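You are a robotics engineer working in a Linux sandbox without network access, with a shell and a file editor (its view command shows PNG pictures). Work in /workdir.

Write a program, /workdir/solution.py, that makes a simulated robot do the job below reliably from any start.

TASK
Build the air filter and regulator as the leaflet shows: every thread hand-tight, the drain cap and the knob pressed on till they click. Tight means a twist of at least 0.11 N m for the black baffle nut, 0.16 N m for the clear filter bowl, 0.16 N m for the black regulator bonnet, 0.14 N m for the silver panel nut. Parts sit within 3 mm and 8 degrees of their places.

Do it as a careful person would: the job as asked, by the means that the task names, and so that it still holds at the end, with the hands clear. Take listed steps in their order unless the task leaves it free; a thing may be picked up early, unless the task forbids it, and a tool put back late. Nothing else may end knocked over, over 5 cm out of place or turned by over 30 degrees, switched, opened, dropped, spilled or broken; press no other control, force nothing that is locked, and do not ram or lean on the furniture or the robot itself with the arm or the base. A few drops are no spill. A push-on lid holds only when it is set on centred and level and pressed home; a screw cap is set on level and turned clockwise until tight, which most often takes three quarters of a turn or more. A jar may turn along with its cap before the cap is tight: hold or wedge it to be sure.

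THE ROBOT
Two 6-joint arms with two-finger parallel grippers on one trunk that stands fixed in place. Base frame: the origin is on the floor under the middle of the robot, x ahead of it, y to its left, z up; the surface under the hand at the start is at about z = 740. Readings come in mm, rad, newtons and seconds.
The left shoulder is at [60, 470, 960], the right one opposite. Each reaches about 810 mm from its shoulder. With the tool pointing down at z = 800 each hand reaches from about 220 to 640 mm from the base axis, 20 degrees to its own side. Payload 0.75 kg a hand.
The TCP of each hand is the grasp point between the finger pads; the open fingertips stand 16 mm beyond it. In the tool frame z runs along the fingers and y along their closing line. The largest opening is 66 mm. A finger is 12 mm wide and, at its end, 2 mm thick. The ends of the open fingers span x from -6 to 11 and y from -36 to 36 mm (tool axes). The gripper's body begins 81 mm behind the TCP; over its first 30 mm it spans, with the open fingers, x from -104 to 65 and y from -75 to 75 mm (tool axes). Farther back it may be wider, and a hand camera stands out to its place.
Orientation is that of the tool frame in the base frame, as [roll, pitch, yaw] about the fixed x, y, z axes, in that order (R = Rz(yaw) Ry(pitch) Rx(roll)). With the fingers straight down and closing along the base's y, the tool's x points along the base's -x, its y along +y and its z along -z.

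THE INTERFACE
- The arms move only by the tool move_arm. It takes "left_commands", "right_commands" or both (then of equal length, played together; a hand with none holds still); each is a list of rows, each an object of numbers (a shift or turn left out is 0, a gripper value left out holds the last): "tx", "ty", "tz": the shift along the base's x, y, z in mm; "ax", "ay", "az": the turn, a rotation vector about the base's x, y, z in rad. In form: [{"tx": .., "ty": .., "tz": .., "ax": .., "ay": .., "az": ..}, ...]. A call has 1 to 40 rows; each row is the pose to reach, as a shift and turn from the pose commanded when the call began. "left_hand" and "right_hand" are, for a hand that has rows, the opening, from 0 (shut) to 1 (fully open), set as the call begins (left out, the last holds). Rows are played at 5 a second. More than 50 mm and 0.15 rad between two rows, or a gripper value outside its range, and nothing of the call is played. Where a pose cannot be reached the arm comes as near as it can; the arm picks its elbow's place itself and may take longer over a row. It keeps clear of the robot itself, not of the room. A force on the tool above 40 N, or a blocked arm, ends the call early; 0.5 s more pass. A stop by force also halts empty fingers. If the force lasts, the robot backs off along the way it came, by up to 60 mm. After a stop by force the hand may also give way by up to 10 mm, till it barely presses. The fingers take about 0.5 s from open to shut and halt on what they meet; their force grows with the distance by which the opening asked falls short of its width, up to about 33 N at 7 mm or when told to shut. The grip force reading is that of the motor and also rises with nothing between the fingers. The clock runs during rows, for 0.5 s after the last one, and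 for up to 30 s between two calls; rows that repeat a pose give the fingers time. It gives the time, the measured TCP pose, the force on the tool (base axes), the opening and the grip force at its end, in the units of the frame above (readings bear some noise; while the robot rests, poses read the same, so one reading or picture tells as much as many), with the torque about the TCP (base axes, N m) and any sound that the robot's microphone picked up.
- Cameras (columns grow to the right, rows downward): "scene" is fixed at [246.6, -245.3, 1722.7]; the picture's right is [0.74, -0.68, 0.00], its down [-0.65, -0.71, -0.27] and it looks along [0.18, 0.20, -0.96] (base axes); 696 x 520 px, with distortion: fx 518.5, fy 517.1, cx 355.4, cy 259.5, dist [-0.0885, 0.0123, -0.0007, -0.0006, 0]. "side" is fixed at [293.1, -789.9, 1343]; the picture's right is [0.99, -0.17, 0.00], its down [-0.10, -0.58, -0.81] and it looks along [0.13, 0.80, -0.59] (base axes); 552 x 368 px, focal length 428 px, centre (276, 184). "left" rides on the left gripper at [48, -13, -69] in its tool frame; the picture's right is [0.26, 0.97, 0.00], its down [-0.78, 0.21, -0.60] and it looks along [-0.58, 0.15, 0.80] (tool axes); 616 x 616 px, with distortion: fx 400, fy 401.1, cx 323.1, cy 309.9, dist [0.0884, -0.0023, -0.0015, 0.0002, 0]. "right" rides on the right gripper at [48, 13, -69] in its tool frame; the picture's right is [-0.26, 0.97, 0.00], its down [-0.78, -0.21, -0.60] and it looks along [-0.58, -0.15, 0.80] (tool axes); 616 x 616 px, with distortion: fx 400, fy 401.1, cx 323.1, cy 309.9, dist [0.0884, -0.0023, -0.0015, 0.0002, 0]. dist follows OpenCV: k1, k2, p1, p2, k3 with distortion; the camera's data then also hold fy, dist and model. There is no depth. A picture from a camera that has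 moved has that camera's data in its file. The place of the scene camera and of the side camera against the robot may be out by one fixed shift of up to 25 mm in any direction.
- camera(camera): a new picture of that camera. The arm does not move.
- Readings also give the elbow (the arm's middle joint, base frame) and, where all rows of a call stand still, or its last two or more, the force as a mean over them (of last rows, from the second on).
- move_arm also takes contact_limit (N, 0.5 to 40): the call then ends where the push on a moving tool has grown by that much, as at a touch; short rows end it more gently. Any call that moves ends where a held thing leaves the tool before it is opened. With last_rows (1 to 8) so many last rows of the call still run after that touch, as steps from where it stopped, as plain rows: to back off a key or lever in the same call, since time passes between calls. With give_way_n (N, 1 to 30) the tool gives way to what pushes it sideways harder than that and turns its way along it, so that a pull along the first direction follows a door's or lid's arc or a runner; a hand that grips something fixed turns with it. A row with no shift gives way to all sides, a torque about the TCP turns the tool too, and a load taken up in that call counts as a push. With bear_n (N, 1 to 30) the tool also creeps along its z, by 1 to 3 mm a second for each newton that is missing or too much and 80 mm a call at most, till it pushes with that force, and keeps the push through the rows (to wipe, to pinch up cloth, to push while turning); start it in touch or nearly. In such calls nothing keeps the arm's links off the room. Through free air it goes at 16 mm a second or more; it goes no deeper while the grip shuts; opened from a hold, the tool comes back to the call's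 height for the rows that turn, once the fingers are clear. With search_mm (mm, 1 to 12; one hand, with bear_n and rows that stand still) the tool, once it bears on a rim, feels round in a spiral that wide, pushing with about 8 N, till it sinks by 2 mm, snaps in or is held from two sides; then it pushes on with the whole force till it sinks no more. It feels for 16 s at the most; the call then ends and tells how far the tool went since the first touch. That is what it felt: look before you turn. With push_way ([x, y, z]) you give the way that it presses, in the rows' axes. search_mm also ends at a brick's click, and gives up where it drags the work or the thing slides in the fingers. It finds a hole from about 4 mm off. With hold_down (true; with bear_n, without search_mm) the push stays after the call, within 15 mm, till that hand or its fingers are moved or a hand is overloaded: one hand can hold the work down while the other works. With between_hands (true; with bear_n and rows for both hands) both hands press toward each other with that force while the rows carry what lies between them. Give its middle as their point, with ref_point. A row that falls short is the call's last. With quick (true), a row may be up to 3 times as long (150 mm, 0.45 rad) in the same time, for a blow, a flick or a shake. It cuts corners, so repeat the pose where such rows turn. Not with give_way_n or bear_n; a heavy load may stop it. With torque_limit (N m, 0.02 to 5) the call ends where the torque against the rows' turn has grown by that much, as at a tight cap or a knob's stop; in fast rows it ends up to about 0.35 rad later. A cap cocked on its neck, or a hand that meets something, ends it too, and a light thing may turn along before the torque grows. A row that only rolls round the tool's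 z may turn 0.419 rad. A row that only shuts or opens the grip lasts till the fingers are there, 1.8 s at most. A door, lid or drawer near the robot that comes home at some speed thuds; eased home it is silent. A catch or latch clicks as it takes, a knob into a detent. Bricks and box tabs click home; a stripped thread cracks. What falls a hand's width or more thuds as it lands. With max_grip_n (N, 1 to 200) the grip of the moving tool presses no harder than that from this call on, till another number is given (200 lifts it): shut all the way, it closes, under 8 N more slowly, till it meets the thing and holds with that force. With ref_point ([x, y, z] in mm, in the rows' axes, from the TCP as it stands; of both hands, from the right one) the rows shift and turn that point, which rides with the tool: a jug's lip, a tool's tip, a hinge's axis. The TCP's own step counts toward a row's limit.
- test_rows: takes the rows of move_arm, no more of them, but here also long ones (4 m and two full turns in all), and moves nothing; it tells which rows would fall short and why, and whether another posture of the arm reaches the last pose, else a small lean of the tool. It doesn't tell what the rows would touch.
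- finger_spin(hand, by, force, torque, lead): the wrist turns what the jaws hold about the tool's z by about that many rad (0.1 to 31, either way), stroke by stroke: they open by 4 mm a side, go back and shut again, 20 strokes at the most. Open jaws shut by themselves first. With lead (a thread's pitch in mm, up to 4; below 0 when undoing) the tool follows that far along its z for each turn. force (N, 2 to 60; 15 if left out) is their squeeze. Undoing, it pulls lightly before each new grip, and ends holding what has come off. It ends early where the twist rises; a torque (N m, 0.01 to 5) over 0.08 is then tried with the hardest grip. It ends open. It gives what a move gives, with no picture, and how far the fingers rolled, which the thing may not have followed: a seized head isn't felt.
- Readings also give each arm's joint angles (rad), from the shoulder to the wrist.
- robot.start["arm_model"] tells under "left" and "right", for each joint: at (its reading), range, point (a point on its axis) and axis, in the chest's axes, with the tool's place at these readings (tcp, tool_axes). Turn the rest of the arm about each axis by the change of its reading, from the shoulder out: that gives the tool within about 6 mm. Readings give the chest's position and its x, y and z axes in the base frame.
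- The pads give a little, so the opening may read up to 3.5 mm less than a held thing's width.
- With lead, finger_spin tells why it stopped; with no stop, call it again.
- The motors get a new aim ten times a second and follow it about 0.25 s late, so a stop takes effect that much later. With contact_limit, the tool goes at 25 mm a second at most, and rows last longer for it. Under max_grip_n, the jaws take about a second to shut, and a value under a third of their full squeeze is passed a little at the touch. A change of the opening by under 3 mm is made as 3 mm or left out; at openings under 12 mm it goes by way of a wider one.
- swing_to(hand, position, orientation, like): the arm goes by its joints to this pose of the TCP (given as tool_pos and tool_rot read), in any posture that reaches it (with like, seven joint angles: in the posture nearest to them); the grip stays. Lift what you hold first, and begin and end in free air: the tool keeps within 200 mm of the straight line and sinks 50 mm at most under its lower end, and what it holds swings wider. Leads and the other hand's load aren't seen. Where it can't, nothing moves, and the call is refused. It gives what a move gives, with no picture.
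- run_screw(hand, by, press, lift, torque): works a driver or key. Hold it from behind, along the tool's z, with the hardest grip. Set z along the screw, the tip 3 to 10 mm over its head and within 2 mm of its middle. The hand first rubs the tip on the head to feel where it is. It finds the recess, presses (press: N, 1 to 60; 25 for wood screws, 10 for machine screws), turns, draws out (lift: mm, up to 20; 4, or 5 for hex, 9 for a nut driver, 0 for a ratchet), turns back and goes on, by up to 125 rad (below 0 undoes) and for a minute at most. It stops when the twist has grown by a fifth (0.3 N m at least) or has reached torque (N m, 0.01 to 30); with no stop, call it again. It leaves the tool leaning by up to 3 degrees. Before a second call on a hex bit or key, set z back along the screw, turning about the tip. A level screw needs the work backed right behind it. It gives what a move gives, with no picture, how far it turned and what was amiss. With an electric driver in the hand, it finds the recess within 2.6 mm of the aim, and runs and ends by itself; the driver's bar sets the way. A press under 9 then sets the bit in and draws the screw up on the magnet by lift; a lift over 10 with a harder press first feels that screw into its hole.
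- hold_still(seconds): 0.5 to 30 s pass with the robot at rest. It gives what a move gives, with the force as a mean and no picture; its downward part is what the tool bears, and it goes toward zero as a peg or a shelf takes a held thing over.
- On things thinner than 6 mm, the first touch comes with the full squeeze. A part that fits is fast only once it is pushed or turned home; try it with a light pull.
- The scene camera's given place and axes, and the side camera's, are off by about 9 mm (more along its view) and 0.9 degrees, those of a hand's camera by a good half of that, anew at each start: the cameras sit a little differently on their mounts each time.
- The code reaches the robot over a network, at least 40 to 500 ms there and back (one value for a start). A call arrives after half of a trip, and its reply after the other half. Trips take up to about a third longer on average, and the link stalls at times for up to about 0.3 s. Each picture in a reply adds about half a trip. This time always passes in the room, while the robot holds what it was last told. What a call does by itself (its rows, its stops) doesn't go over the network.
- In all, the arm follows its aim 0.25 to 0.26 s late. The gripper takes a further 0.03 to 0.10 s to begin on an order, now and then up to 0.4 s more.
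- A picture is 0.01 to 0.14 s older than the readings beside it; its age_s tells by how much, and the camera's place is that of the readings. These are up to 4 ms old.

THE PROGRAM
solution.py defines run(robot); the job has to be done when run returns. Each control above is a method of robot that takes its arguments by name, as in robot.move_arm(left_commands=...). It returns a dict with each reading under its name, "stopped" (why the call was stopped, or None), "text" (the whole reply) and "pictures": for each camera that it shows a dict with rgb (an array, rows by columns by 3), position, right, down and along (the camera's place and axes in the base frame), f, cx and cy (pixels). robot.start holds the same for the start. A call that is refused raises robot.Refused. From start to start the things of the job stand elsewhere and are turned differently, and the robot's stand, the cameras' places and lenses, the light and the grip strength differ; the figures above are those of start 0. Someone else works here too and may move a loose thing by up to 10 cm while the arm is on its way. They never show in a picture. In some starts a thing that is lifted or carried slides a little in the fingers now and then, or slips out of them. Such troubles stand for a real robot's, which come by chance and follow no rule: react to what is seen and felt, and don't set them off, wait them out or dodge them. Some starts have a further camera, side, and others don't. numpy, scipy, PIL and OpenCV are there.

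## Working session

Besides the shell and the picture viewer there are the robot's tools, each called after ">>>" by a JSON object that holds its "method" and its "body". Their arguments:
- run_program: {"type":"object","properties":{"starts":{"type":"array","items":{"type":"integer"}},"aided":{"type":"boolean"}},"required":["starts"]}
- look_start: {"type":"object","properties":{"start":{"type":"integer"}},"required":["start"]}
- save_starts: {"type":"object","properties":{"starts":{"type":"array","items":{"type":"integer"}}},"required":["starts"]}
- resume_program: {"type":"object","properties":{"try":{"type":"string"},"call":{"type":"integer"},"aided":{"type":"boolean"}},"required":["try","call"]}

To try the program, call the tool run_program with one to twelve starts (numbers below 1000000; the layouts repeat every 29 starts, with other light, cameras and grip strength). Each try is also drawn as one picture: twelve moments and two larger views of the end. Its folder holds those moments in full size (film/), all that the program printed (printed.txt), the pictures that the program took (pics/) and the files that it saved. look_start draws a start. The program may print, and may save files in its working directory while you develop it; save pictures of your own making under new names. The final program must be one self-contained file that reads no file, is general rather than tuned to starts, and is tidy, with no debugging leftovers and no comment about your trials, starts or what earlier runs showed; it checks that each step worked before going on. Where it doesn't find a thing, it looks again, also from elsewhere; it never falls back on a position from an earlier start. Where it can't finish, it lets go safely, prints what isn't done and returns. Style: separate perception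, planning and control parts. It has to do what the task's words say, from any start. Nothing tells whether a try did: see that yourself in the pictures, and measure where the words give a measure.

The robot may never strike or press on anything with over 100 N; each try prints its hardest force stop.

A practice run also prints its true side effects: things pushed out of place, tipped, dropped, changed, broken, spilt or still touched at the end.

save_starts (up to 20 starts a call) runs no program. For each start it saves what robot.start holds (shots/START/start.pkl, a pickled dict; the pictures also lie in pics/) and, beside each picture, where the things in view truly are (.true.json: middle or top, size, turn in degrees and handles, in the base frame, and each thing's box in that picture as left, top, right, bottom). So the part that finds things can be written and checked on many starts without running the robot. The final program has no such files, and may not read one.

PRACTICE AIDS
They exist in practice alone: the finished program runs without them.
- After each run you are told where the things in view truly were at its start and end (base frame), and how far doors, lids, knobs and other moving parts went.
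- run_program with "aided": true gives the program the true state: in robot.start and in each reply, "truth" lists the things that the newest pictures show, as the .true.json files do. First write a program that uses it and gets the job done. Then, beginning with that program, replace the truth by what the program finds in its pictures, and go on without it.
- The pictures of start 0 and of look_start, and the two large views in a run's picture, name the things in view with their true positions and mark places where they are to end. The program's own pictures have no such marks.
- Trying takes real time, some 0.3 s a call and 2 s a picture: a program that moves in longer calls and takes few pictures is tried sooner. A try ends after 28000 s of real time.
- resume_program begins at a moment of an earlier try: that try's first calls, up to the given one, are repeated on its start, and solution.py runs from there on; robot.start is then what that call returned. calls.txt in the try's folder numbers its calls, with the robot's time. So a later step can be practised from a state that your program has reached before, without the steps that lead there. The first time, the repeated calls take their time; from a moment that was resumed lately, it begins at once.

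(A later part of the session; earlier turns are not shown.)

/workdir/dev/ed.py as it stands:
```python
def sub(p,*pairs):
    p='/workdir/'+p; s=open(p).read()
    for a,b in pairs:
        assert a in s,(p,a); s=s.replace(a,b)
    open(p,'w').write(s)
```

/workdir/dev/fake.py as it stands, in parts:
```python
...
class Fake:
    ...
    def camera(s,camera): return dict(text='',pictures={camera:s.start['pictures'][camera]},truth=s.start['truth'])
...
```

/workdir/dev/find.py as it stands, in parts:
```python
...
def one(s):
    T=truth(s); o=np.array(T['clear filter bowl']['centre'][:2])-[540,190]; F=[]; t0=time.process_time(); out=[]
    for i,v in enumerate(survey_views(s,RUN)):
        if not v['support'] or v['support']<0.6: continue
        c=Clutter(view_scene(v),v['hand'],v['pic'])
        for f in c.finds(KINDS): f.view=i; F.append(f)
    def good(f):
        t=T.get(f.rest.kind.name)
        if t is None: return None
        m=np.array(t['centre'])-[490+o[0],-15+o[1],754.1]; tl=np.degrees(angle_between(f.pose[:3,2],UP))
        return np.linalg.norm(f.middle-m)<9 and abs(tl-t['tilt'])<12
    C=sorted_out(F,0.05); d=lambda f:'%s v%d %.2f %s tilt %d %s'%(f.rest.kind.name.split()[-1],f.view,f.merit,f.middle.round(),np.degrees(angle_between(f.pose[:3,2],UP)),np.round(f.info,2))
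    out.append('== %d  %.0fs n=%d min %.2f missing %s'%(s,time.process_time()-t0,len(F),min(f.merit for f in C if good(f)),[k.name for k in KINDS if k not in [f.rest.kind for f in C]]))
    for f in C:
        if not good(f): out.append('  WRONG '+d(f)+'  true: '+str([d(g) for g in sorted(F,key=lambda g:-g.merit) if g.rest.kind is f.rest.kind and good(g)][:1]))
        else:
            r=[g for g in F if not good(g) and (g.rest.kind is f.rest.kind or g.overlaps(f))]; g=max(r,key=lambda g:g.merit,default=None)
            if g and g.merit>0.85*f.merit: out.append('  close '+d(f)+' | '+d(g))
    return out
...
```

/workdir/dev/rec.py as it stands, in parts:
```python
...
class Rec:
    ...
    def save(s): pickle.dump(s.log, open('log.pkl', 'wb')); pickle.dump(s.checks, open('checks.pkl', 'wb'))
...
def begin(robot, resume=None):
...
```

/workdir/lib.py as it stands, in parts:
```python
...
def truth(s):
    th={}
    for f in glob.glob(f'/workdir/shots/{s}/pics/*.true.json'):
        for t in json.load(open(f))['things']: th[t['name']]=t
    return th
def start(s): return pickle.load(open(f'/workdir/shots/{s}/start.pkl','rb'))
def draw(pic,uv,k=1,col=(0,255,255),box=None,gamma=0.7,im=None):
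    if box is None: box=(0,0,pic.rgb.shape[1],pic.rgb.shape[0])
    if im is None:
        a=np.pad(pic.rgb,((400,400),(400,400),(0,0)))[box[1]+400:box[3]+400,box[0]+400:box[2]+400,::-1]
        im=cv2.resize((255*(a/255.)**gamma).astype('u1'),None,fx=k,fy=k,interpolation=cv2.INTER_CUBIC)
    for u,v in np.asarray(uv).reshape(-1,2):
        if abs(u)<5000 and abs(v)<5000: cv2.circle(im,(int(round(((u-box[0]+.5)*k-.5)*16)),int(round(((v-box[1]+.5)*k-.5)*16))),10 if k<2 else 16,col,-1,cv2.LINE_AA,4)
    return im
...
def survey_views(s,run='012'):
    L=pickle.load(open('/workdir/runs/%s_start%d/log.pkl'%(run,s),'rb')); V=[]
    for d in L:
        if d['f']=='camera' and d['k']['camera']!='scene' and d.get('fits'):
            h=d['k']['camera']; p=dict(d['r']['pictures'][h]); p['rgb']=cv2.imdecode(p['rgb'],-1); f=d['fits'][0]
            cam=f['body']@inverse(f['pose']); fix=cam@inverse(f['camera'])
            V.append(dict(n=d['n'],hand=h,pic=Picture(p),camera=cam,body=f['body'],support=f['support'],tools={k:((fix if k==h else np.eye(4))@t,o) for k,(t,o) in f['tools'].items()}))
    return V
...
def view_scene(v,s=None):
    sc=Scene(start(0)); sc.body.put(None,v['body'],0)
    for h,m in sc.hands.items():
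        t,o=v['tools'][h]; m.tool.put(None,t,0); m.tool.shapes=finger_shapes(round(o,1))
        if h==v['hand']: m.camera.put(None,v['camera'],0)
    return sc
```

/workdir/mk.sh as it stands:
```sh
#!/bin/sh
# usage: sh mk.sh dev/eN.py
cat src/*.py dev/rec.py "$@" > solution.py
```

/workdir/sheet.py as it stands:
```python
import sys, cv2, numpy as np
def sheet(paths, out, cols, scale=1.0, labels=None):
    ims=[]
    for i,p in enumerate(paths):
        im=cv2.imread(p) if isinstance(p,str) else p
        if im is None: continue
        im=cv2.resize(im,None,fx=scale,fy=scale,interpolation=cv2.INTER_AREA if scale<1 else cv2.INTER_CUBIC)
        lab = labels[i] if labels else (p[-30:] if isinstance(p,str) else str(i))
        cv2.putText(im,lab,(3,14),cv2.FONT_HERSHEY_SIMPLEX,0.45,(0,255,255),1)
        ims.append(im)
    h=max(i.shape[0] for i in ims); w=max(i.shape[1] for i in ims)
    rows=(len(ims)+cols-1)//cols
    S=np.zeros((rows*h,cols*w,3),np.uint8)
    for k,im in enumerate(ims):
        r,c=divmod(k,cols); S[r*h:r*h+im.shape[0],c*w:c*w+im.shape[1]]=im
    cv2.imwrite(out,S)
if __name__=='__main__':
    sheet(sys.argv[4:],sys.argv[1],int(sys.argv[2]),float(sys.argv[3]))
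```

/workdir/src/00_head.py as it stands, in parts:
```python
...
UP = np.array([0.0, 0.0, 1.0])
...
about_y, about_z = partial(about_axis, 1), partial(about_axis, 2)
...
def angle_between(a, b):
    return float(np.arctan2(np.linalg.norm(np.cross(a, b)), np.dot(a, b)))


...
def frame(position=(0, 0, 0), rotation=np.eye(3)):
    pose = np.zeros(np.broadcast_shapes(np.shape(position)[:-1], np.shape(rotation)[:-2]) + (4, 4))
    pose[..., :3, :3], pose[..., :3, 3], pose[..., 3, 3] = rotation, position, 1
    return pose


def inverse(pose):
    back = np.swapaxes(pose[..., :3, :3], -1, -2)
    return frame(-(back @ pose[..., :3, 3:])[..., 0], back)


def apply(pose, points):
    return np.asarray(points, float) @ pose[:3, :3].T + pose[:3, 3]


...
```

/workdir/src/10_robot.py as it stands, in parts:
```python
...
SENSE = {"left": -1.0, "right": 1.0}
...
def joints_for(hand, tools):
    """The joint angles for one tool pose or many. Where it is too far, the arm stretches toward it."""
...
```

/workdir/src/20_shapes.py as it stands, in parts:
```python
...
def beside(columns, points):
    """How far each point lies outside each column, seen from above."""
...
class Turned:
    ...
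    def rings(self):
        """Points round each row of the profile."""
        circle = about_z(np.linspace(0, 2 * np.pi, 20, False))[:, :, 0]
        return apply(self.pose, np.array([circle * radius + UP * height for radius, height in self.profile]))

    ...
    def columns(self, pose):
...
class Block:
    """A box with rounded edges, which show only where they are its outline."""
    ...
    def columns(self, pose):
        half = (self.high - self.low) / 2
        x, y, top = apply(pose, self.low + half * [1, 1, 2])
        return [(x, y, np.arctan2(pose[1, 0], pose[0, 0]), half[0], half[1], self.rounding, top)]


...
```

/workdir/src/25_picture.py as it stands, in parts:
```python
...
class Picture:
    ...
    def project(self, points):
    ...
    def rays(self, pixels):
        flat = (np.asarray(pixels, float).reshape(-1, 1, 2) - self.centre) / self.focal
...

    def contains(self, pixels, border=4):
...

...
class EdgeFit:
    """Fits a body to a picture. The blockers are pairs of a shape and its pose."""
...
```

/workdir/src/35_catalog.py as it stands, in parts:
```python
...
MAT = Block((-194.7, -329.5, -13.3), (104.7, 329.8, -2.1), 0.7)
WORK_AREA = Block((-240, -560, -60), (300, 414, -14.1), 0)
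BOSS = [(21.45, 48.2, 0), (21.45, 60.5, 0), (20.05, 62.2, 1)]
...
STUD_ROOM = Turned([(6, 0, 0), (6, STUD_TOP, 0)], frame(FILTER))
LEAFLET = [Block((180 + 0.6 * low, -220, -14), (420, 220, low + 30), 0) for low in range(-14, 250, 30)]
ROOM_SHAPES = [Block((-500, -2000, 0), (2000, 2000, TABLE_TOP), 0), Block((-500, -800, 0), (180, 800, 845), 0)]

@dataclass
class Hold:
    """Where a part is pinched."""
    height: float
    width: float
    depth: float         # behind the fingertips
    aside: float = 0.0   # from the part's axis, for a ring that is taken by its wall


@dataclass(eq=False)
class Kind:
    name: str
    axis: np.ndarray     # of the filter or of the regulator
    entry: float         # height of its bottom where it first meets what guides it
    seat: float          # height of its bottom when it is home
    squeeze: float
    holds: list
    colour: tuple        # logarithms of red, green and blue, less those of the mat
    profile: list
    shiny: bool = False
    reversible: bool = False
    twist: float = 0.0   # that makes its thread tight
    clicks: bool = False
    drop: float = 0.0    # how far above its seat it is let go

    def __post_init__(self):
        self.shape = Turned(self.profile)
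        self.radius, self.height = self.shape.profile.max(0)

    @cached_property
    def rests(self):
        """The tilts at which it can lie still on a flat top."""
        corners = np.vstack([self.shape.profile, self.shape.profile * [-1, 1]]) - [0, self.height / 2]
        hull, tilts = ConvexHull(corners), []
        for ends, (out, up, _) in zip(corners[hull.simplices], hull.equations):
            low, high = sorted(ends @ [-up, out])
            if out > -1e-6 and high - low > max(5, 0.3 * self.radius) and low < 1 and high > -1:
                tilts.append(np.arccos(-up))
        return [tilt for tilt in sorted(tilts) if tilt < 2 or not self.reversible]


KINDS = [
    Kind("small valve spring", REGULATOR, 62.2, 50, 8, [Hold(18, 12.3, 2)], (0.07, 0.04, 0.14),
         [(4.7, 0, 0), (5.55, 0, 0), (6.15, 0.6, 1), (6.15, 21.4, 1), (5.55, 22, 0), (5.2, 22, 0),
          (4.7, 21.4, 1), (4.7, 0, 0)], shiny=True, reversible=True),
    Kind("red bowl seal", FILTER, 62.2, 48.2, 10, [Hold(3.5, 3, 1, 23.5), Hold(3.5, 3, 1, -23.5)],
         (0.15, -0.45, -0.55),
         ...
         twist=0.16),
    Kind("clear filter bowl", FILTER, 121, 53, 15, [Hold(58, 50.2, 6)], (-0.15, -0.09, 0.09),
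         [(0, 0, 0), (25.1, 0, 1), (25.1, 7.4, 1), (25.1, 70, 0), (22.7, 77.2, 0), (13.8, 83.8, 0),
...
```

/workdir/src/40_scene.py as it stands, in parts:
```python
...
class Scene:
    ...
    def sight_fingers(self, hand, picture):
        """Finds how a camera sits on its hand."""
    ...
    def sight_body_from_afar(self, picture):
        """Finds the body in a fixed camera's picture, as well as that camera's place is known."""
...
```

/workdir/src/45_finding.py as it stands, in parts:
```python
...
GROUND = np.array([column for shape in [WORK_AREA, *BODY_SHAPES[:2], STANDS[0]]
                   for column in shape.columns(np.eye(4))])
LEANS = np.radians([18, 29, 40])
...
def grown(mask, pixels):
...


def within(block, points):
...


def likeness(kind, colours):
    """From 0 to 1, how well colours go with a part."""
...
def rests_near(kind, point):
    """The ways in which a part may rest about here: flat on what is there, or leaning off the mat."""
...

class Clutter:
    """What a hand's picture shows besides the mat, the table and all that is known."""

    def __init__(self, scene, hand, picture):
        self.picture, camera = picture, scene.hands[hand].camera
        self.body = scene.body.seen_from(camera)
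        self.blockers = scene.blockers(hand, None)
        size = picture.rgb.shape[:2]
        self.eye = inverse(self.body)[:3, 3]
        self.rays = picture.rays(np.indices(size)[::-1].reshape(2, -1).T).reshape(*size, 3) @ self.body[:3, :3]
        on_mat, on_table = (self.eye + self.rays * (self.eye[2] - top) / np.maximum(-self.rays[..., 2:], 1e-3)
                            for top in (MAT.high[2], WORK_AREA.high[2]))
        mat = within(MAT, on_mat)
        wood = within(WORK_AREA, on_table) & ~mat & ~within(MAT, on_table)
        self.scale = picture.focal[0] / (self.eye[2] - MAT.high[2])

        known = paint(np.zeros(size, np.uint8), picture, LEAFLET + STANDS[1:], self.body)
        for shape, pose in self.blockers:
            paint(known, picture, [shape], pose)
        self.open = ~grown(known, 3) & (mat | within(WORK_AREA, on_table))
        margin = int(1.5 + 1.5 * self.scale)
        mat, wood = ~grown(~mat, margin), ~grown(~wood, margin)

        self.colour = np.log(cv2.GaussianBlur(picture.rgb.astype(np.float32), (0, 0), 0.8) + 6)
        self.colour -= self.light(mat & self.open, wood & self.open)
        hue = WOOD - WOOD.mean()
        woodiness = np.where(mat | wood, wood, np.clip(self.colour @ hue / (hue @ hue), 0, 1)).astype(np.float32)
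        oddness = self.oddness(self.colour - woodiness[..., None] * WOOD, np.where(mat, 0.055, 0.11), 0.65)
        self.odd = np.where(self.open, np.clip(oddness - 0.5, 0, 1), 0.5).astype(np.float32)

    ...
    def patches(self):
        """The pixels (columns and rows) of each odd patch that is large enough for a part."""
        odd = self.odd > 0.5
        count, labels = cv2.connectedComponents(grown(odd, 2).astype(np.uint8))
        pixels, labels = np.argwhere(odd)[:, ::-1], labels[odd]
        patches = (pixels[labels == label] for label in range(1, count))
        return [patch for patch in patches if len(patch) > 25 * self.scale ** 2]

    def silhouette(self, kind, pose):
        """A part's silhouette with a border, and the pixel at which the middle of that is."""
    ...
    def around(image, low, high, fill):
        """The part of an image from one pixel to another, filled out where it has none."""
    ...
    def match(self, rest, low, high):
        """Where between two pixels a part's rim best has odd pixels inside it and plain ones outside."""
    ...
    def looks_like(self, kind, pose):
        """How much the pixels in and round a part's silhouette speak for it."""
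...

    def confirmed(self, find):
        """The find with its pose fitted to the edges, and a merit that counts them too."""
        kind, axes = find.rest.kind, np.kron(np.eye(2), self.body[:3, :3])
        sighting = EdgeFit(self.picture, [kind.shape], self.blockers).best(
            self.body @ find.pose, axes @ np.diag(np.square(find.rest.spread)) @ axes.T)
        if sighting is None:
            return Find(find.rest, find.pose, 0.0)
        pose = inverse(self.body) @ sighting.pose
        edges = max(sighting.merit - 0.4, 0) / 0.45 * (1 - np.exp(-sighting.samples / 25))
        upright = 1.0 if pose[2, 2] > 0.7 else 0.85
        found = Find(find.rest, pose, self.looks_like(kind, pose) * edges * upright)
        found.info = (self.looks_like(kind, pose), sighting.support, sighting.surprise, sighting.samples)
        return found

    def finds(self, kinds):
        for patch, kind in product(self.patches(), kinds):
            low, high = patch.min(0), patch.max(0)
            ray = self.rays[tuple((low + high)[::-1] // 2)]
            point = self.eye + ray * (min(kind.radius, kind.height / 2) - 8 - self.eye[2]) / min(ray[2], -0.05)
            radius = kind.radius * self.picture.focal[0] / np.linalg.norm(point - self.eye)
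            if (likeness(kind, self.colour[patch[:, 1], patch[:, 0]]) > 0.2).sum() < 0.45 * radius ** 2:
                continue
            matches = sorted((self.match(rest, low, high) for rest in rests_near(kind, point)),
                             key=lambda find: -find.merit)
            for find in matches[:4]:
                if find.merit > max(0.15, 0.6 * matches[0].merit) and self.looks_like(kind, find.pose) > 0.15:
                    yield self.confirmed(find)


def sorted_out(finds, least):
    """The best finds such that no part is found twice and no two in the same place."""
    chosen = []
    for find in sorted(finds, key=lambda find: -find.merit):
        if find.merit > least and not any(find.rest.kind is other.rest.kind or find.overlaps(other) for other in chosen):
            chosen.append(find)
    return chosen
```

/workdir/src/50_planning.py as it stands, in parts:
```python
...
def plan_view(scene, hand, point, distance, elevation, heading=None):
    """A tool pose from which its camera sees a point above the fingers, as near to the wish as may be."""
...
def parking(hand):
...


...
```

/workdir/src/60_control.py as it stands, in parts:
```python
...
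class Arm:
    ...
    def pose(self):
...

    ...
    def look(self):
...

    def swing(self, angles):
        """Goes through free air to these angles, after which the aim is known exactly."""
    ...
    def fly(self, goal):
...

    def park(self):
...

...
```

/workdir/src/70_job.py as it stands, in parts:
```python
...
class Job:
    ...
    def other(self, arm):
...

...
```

```bash
cd /workdir && sed -i "s/np.round(f.info,2)/np.round(getattr(f,'info',0),2)/" dev/find.py && cp dev/find.py /tmp/find_run.py; export OMP_NUM_THREADS=1 OPENBLAS_NUM_THREADS=1; time python3 /tmp/find_run.py 012 2 4 9 15 16 19 23 27 28 35
```

```text
== 2  56s n=879 min 0.14 missing []
  close bonnet v2 0.35 [  22. -292.   23.] tilt 89 [ 0.54  0.75  1.36 91.  ] | guard v0 0.36 [  28. -271.   27.] tilt 89 [ 0.4   0.94  2.47 57.  ]
  close button v0 0.14 [ -79. -261.    6.] tilt 0 [ 0.39  0.67  1.19 24.  ] | button v3 0.23 [-140.  215.    8.] tilt 56 [ 0.58  0.68  0.16 36.  ]
  WRONG spring v10 0.07 [-201. -197.   -3.] tilt 0 [ 0.32  0.61  0.08 17.  ]  true: ['spring v10 0.00 [-203. -197.   -8.] tilt 90 0']
== 4  59s n=878 min 0.42 missing []
  WRONG seat v10 0.53 [-147. -284.   -3.] tilt 179 [ 0.79  0.84  1.73 43.  ]  true: ['seat v10 0.50 [-145. -283.    9.] tilt 0 [ 0.72  0.73  0.49 70.  ]']
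  WRONG button v8 0.16 [102. 308.   8.] tilt 57 [ 0.55  0.58  0.75 47.  ]  true: ['button v11 0.14 [  -7. -311.    6.] tilt 0 [ 0.46  0.56  0.23 54.  ]']
== 9  66s n=1036 min 0.46 missing []
  close nut v2 0.71 [103.  80.  -1.] tilt 1 [ 0.91  0.79  6.05 84.  ] | nut v6 0.70 [109.  88.  -7.] tilt 0 [ 0.87  0.8   0.1  57.  ]
  close cap v3 0.52 [-60. 210.   5.] tilt 0 [ 0.85  0.8   0.04 30.  ] | cap v3 0.48 [-60. 210.   5.] tilt 179 [ 0.87  0.9   0.01 22.  ]
  WRONG poppet v10 0.49 [-197. -194.    1.] tilt 0 [ 0.57  0.85  0.09 49.  ]  true: ['poppet v10 0.38 [-192. -196.   13.] tilt 0 [ 0.56  0.75  0.11 49.  ]']
  close seat v10 0.47 [-145. -283.    9.] tilt 0 [ 0.71  0.72  0.04 70.  ] | seat v10 0.43 [-144. -283.    9.] tilt 179 [ 0.72  0.79  0.17 45.  ]
  WRONG spring v9 0.46 [-183.  -83.   -3.] tilt 0 [ 0.66  0.83  0.01 33.  ]  true: ['spring v3 0.43 [-185.  -79.    9.] tilt 0 [ 0.54  0.87  0.14 36.  ]']
  WRONG nut v11 0.39 [ 228. -321.    9.] tilt 94 [ 0.57  0.79  4.41 84.  ]  true: ['nut v10 0.32 [  73. -210.    2.] tilt 0 [  0.5    0.7    2.35 136.  ]']
  WRONG button v11 0.26 [ 272. -326.   -3.] tilt 88 [ 0.61  0.68  0.49 40.  ]  true: ['button v7 0.25 [ 145. -308.   -7.] tilt 179 [ 0.53  0.73  0.09 35.  ]']
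== 15  52s n=780 min 0.17 missing []
  close cap v3 0.56 [-60. 210.   5.] tilt 0 [ 0.85  0.82  0.16 30.  ] | cap v3 0.49 [-60. 209.   5.] tilt 179 [ 0.87  0.91  0.02 22.  ]
  close seat v10 0.45 [-144. -283.    9.] tilt 0 [ 0.71  0.7   0.56 70.  ] | seat v10 0.38 [-147. -284.   -3.] tilt 179 [ 0.78  0.72  1.13 43.  ]
  close button v9 0.17 [-109. -234.    6.] tilt 0 [ 0.26  0.74  0.85 49.  ] | button v0 0.26 [ -96. -159.    9.] tilt 90 [ 0.52  0.7   0.97 50.  ]
  WRONG poppet v9 0.15 [-214. -178.   -6.] tilt 112 [ 0.46  0.61  2.17 50.  ]  true: ['poppet v9 0.08 [-210. -178.   -7.] tilt 90 [ 0.32  0.55  0.38 58.  ]']
== 16  56s n=831 min 0.36 missing []
  WRONG seat v10 0.54 [-147. -284.   -3.] tilt 179 [ 0.76  0.86  0.86 43.  ]  true: ['seat v10 0.43 [-144. -283.    9.] tilt 0 [ 0.67  0.71  0.14 70.  ]']
  WRONG spring v3 0.23 [-220.   53.    4.] tilt 20 [ 0.41  0.81  0.18 24.  ]  true: []
  WRONG button v6 0.16 [133. 288.  -4.] tilt 57 [ 0.49  0.64  2.31 34.  ]  true: []
== 19  76s n=1156 min 0.27 missing []
  close cap v3 0.54 [-60. 210.   5.] tilt 0 [ 0.87  0.8   0.18 30.  ] | cap v3 0.49 [-61. 210.   5.] tilt 179 [ 0.89  0.9   0.04 22.  ]
  WRONG seat v10 0.47 [-147. -284.   -3.] tilt 179 [ 0.78  0.8   1.22 43.  ]  true: ['seat v10 0.47 [-145. -283.    9.] tilt 0 [ 0.7   0.72  0.14 70.  ]']
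  close nut v10 0.43 [  97. -208.    3.] tilt 0 [  0.7    0.68   0.06 135.  ] | nut v10 0.39 [ 215. -271.    9.] tilt 91 [ 0.53  0.8   0.57 85.  ]
  WRONG button v7 0.21 [ 123. -217.   -5.] tilt 22 [ 0.51  0.62  0.71 47.  ]  true: []
== 23  59s n=840 min 0.38 missing []
  close knob v6 0.61 [ 140. -124.    1.] tilt 0 [ 0.68  0.84  0.03 66.  ] | knob v10 0.53 [ 139. -122.    1.] tilt 179 [ 0.73  0.85  0.05 49.  ]
  WRONG spring v10 0.58 [-185. -203.   -3.] tilt 0 [ 0.73  0.88  0.07 34.  ]  true: ['spring v10 0.48 [-181. -204.    9.] tilt 0 [ 0.69  0.83  0.07 34.  ]']
  WRONG diaphragm v0 0.58 [ 103. -324.   -7.] tilt 0 [ 0.68  0.8   0.6  76.  ]  true: ['diaphragm v0 0.55 [  95. -308.    5.] tilt 0 [ 0.63  0.82  0.25 76.  ]']
  WRONG button v0 0.24 [-184. -221.   -3.] tilt 88 [ 0.5   0.73  2.14 39.  ]  true: []
== 27  58s n=808 min 0.43 missing ['green main spring', 'black regulator bonnet']
  close cap v3 0.46 [-60. 210.   5.] tilt 0 [ 0.85  0.75  0.02 29.  ] | cap v4 0.43 [-61. 211.   5.] tilt 179 [ 0.82  0.84  0.02 25.  ]
  WRONG button v10 0.21 [  89. -313.   -3.] tilt 89 [ 0.62  0.63  0.92 41.  ]  true: []
== 28  66s n=1066 min 0.51 missing []
  close nut v5 0.84 [ 94. 304.  -1.] tilt 1 [ 0.95  0.84  6.34 77.  ] | nut v4 0.75 [ 98. 304.  -7.] tilt 0 [ 0.95  0.78  0.02 70.  ]
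  close cap v6 0.56 [-60. 210.   5.] tilt 0 [ 0.86  0.83  0.   29.  ] | cap v6 0.50 [-60. 209.   5.] tilt 179 [ 0.85  0.93  0.09 22.  ]
  WRONG button v10 0.22 [ 187. -304.   -3.] tilt 90 [ 0.58  0.65  3.97 52.  ]  true: []
== 35  48s n=780 min 0.39 missing ['brass poppet']
  WRONG diaphragm v3 0.86 [-194.   13.   -7.] tilt 179 [ 0.89  0.98  0.01 53.  ]  true: ['diaphragm v3 0.83 [-194.   13.    3.] tilt 8 [  0.87   0.87   9.36 132.  ]']
  close spring v10 0.72 [-191. -276.   14.] tilt 0 [ 0.84  0.85  0.04 48.  ] | spring v10 0.61 [-191. -277.    2.] tilt 0 [ 0.76  0.83  0.12 46.  ]
  close cap v4 0.67 [-60. 211.   5.] tilt 0 [ 0.93  0.84  0.02 34.  ] | cap v4 0.60 [-60. 211.   5.] tilt 179 [ 0.93  0.94  0.01 25.  ]
  close nut v2 0.39 [ 145. -144.  -10.] tilt 0 [  0.6    0.74  10.32 118.  ] | nut v2 0.34 [ 139. -137.   -3.] tilt 3 [  0.57   0.69   4.91 123.  ]
  WRONG button v8 0.19 [131. 348.  -3.] tilt 89 [ 0.4   0.84  0.92 21.  ]  true: []
real	5m16.434s
user	10m7.753s
sys	0m3.141s
```

```bash
cd /workdir && cat > dev/show.py <<'EOF'
from lib import *
def show(name,starts,h=32,run='012',per=2):
    ims=[];lab=[]
    for s in starts:
        T=truth(s); o=np.array(T['clear filter bowl']['centre'][:2])-[540,190]
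        if name not in T: continue
        m=np.array(T[name]['centre'])-[490+o[0],-15+o[1],754.1]; C=[]
        for i,v in enumerate(survey_views(s,run)):
            q=apply(inverse(v['camera'])@v['body'],m); px=np.rint(v['pic'].project(q)).astype(int)
            if q[2]>50 and v['pic'].contains(px,12) and v['support']: C.append((np.linalg.norm(q),i,v,px))
        n=0
        for d,i,v,px in sorted(C,key=lambda c:c[0]):
            c=Clutter(view_scene(v),v['hand'],v['pic'])
            if not c.open[px[1],px[0]]: continue
            box=(px[0]-h,px[1]-h,px[0]+h,px[1]+h); im=draw(v['pic'],[],160/h/2,box=box,gamma=1)
            od=cv2.resize((c.around(c.odd,px-h,px+h-1,0)*255).astype('u1'),(160,160),interpolation=cv2.INTER_NEAREST)
            ims.append(np.hstack([im,od[...,None].repeat(3,2)])); lab.append('%d/%d %d %s'%(s,i,d,np.round(c.colour[px[1]-4:px[1]+4,px[0]-4:px[0]+4].mean((0,1)),2))); n+=1
            if n==per: break
    sheet(ims,'v/a.png',5,1.0,lab)
EOF
python3 - <<'EOF'
exec(open('dev/show.py').read())
show('steel spring button',[2,4,9,15,16,19,23,27,28,35])
for s in range(29):
    T=truth(s); o=np.array(T['clear filter bowl']['centre'][:2])-[540,190]
    for n,t in T.items():
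        m=np.array(t['centre'])-[490+o[0],-15+o[1],754.1]
        if m[0]>150: print(s,n.split()[-1],m.round(),end='; ')
print([n for n in T if n not in [k.name for k in KINDS]])
EOF
```

```text
10 nut [ 189. -266.   -9.]; []
```

View /workdir/v/a.png

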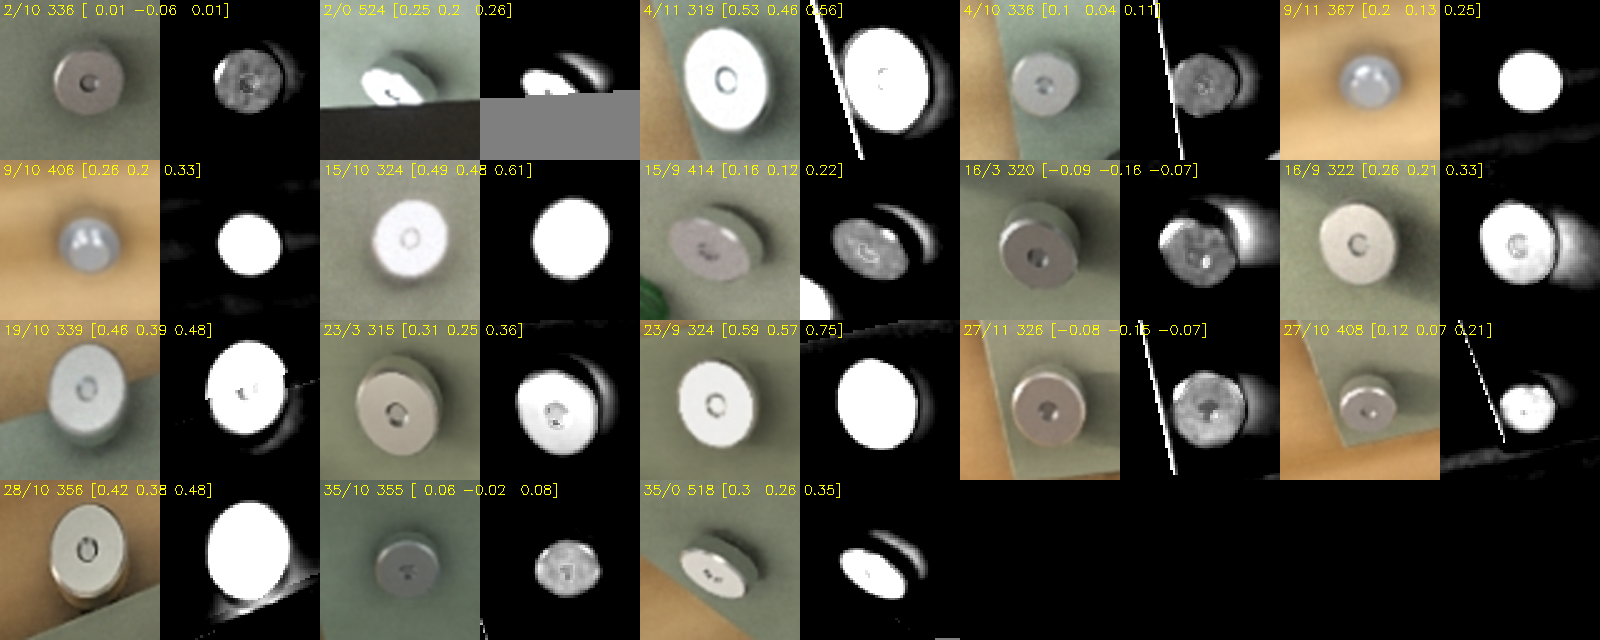

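```bash
cd /workdir && python3 - <<'EOF'
from lib import *
k=KINDS[9]
for s,i in ((28,10),(23,9),(35,10),(19,10)):
    T=truth(s); o=np.array(T['clear filter bowl']['centre'][:2])-[540,190]; m=np.array(T[k.name]['centre'])-[490+o[0],-15+o[1],754.1]
    v=survey_views(s)[i]; c=Clutter(view_scene(v),v['hand'],v['pic']); px=np.rint(v['pic'].project(apply(c.body,m))).astype(int)
    print(s,m,v['support'],[(p.min(0),p.max(0)) for p in c.patches() if (np.abs(p-px).max(1)<4).any()])
    for f in c.finds([k]):
        if np.linalg.norm(f.middle-m)<25: print('  ',f.middle,np.degrees(angle_between(f.pose[:3,2],UP)).round(),round(f.merit,2),np.round(f.info,2))
    for r in rests_near(k,m):
        if r.rotation[2,2]>.99:
            f=c.match(r,px-6,px+6); g=c.confirmed(f); print('  up',r.ground,round(f.merit,2),f.middle,c.looks_like(k,f.pose),np.round(g.info,2))
EOF
```

```text
28 [-208.  -253.    -7.1] 0.6892040244238361 [(array([310,  12]), array([346,  57]))]
   [-201.19 -250.99    8.81] 90.0 0.01 [ 0.48  0.42  1.3  54.  ]
   [-208.93 -250.81   -6.49] 180.0 0.09 [ 0.79  0.47  0.02 41.  ]
   [-208.25 -249.38   -3.04] 90.0 0.07 [ 0.78  0.45  0.14 56.  ]
   [-203.18 -250.6    -2.37] 17.0 0.12 [ 0.66  0.53 10.99 54.  ]
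  up -14.100000000000001 0.68 [-207.1  -250.34   -6.45] 0.7969353403437104 [ 0.79  0.7   0.02 50.  ]
  up -2.0999999999999996 0.64 [-201.81 -250.64    5.55] 0.7654389499679819 [ 0.77  0.6   0.01 51.  ]
23 [-176.   -41.     4.9] 0.8508290508118461 [(array([239,  91]), array([270, 127]))]
   [-177.74  -37.8     7.83] 57.0 0.0 [ 0.35  0.35  1.77 57.  ]
   [-175.15  -33.72    7.94] 56.0 0.0 [ 0.22  0.41  6.73 57.  ]
   [-175.86  -33.68    8.82] 90.0 0.0 [ 0.2   0.42  7.78 56.  ]
   [-174.15  -39.67    8.8 ] 91.0 0.01 [ 0.33  0.41  1.29 55.  ]
  up -2.0999999999999996 0.53 [-175.93  -40.15    5.55] 0.4655794698795423 [ 0.47  0.62  0.06 53.  ]
35 [ -42.  -291.     4.9] 0.6064729206754673 [(array([319, 264]), array([344, 284]))]
   [ -45.88 -285.86    7.83] 56.0 0.04 [ 0.43  0.47  4.02 54.  ]
   [ -44.57 -288.3     7.86] 56.0 0.05 [ 0.57  0.46  1.57 54.  ]
   [ -45.78 -291.03    7.87] 56.0 0.07 [ 0.43  0.52  3.01 54.  ]
   [ -43.76 -284.51    7.83] 57.0 0.02 [ 0.37  0.45  2.56 54.  ]
  up -2.0999999999999996 0.36 [ -38.42 -289.83    5.55] 0.58686116138407 [ 0.53  0.74  1.36 51.  ]
19 [-191.  -259.     4.9] 0.7728098013503166 [(array([313,  40]), array([345,  77]))]
   [-195.91 -255.69   -3.08] 90.0 0.07 [ 0.79  0.46  0.57 44.  ]
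   [-196.38 -258.01   -3.03] 90.0 0.0 [ 0.8   0.38  0.11 54.  ]
   [-195.17 -257.15   -3.04] 90.0 0.0 [ 0.82  0.4   0.05 47.  ]
   [-190.98 -254.69   -4.11] 56.0 0.0 [ 0.48  0.36  3.01 54.  ]
  up -14.100000000000001 0.61 [-197.47 -257.07   -6.45] 0.7262657395792443 [ 0.69  0.73  0.94 51.  ]
  up -2.0999999999999996 0.5 [-193.99 -257.39    5.55] 0.6557607093065915 [ 0.68  0.65  1.56 53.  ]
```

```bash
cd /workdir && python3 - <<'EOF'
exec(open('dev/ed.py').read())
sub('src/35_catalog.py',("LEAFLET = [Block((180 + 0.6 * low, -220, -14), (420, 220, low + 30), 0) for low in range(-14, 250, 30)]",
"LEAFLET = [Block((180 + 0.6 * low, -220, -14), (420, 220, low + 30), 0) for low in range(-14, 250, 30)]"),
("WORK_AREA = Block((-240, -560, -60), (300, 414, -14.1), 0)","WORK_AREA = Block((-241, -560, -60), (215, 414, -14.1), 0)"))
s=open('src/45_finding.py').read()
a=s.index("@dataclass\nclass Rest:"); b=s.index("class Clutter:")
s=s[:a]+'''@dataclass
class Rest:
    """A way in which a part may lie: how it is turned, on what, and how sure that makes its pose."""
    kind: Kind
    rotation: np.ndarray
    ground: float
    spread: tuple
    leaning: bool = False

    @cached_property
    def level(self):
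        """The height of the part's middle."""
        return self.ground - ((self.kind.shape.rings - UP * self.kind.height / 2) @ self.rotation[2]).min()

    def along(self, eye, ray):
        middle = eye + ray * (self.level - eye[2]) / min(ray[2], -0.05)
        return frame(middle - self.rotation[:, 2] * self.kind.height / 2, self.rotation)

    def odds(self, pose):
        """Near 1 for a pose that is usual, not sunk into the ground, and borne by it."""
        points = apply(pose, self.kind.shape.rings.reshape(-1, 3))
        outside = np.maximum(beside(GROUND, points), points[:, 2:] - GROUND[:, 6])
        if self.leaning:
            unborne = outside[:, 1].min() - 1
        else:
            unborne = beside(GROUND[GROUND[:, 6] == self.ground], apply(pose, UP * self.kind.height / 2)).min()
        return (1.0 if self.rotation[2, 2] > 0.7 else 0.8) * np.exp(-(max(-outside.min() - 1.5, unborne, 0) / 5) ** 2)


def rests_near(kind, point, tilts):
    """The ways in which a part may rest about here, in lists of those that differ only a little."""
    around = point + about_z(np.arange(8) * np.pi / 4)[:, :, 0] * (10 + 0.3 * kind.height)
    grounds = np.where(beside(GROUND, np.vstack([around, point])) <= 0, GROUND[:, 6], -np.inf).max(1)
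    count = 18 if kind.height > 50 else 12
    for ground, tilt in product(np.unique(grounds[np.isfinite(grounds)]), tilts):
        if np.sin(tilt) < 0.01:
            yield [Rest(kind, about_y(tilt), ground, (3, 3, 0.6, 0.006, 0.006, 0))]
        else:
            yield [Rest(kind, about_z(heading) @ about_y(tilt), ground, (3, 3, 0.8, 0.04, 0.04, 0.17))
                   for heading in np.arange(count // 2 if kind.reversible else count) * 2 * np.pi / count]
    outward = (point - np.clip(point, MAT.low + kind.radius, MAT.high - kind.radius))[:2]
    if min(tilts, default=1) < 0.01 and kind.radius - 10 < np.linalg.norm(outward) < 2 * kind.radius + 10:
        yield [Rest(kind, about_z(np.arctan2(*outward[::-1])) @ about_y(lean), WORK_AREA.high[2],
                    (3, 3, 1.5, 0.12, 0.12, 0), leaning=True) for lean in LEANS]


@dataclass
class Find:
    rest: Rest
    pose: np.ndarray
    merit: float

    @property
    def middle(self):
        return apply(self.pose, UP * self.rest.kind.height / 2)

    def overlaps(self, other):
        mine, theirs = (np.array(find.rest.kind.shape.columns(find.pose)) for find in (self, other))
        return beside(mine, theirs).min() < 0 or beside(theirs, mine).min() < 0


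'''+s[b:]
s=s.replace("self.open = ~grown(known, 3) & (mat | within(WORK_AREA, on_table))","self.open = ~grown(known, 3) & (mat | within(WORK_AREA, on_table))")
s=s.replace("np.where(mat, 0.055, 0.11), 0.65)","np.where(mat, 0.045, 0.11), 0.65)")
s=s.replace("        odd = self.odd > 0.5\n","        odd = cv2.medianBlur(self.odd, 5) > 0.5\n")
a=s.index("    def confirmed(self, find):"); b=s.index("def sorted_out")
s=s[:a]+'''    def confirmed(self, find):
        """The find with its pose fitted to the edges, and a merit that counts them too."""
        rest, axes = find.rest, np.kron(np.eye(2), self.body[:3, :3])
        sighting = EdgeFit(self.picture, [rest.kind.shape], self.blockers).best(
            self.body @ find.pose, axes @ np.diag(np.square(rest.spread)) @ axes.T)
        if sighting is None:
            return Find(rest, find.pose, 0.0)
        pose = inverse(self.body) @ sighting.pose
        edges = max(sighting.merit - 0.35, 0) / 0.5 * (1 - np.exp(-sighting.samples / 30))
        found = Find(rest, pose, self.looks_like(rest.kind, pose) * edges * rest.odds(pose))
        found.info = (self.looks_like(rest.kind, pose), sighting.support, sighting.surprise, sighting.samples, rest.odds(pose))
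        return found

    def finds_at(self, patch, kind, tilts):
        low, high = patch.min(0), patch.max(0)
        ray = self.rays[tuple((low + high)[::-1] // 2)]
        point = self.eye + ray * (min(kind.radius, kind.height / 2) - 8 - self.eye[2]) / min(ray[2], -0.05)
        radius = kind.radius * self.picture.focal[0] / np.linalg.norm(point - self.eye)
        if (likeness(kind, self.colour[patch[:, 1], patch[:, 0]]) > 0.2).sum() > 0.45 * radius ** 2:
            for rests in rests_near(kind, point, tilts):
                find = max((self.match(rest, low, high) for rest in rests), key=lambda find: find.merit)
                if find.merit > 0.12 and self.looks_like(kind, find.pose) * find.rest.odds(find.pose) > 0.18:
                    yield self.confirmed(find)

    def finds(self, kinds, thorough=False):
        """All that may be one of these parts. Odd ways to lie are tried where standing explains little."""
        finds = []
        for patch in self.patches():
            standing = [find for kind in kinds for find in self.finds_at(patch, kind, kind.rests[:1])]
            best = max(standing, key=lambda find: find.merit, default=None)
            finds += standing
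            if (thorough or best is None or best.merit < 0.5
                    or self.silhouette(best.rest.kind, best.pose)[0].sum() < 0.6 * len(patch)):
                finds += [find for kind in kinds for find in self.finds_at(patch, kind, kind.rests[1:])]
        return finds


'''+s[b:]
open('src/45_finding.py','w').write(s)
EOF
cat > dev/e16.py <<'EOF'
def run(robot):
    job=begin(robot)
    try: go(job)
    finally: job.robot.save()
def go(job):
    sc, robot = job.scene, job.robot; out=[]
    for h, arm in job.arms.items():
        ok = sc.sight_fingers(h, Picture(robot.start['pictures'][h]))
        arm.swing(joints_for(h, parking(h)))
        if not ok: out.append(('fingers', h, sc.sight_fingers(h, arm.look())))
    out.append(sc.sight_body_from_afar(Picture(robot.camera(camera='scene')['pictures']['scene'])))
    for h, arm in job.arms.items():
        job.other(arm).park(); s=-SENSE[h]
        for pt, dist, el, hd in (((0,0,50),330, 1.0, None), ((0,0,50),250, .6, 0), ((90,s*70,0),300,1.2,-s*.6), ((-175,s*80,0),320,1.4,0), ((-175,s*300,0),320,1.4,0), ((40,s*300,0),320,1.35,0)):
            arm.fly(plan_view(sc, h, apply(sc.body.pose,pt), dist, el, hd)); job.look(arm); out.append(round(robot.log[-1]['fits'][0]['support'] or 0,1))
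    print(*out)
EOF
sh mk.sh dev/e16.py; python3 - < dev/fake.py 2>&1 | tail -3
```

```text
    arm.fly(plan_view(sc, h, apply(sc.body.pose,pt), dist, el, hd)); job.look(arm); out.append(round(robot.log[-1]['fits'][0]['support'] or 0,1))
                                                                                                     ~~~~~~~~~~~~~~~~~~~~~^^^
IndexError: list index out of range
```

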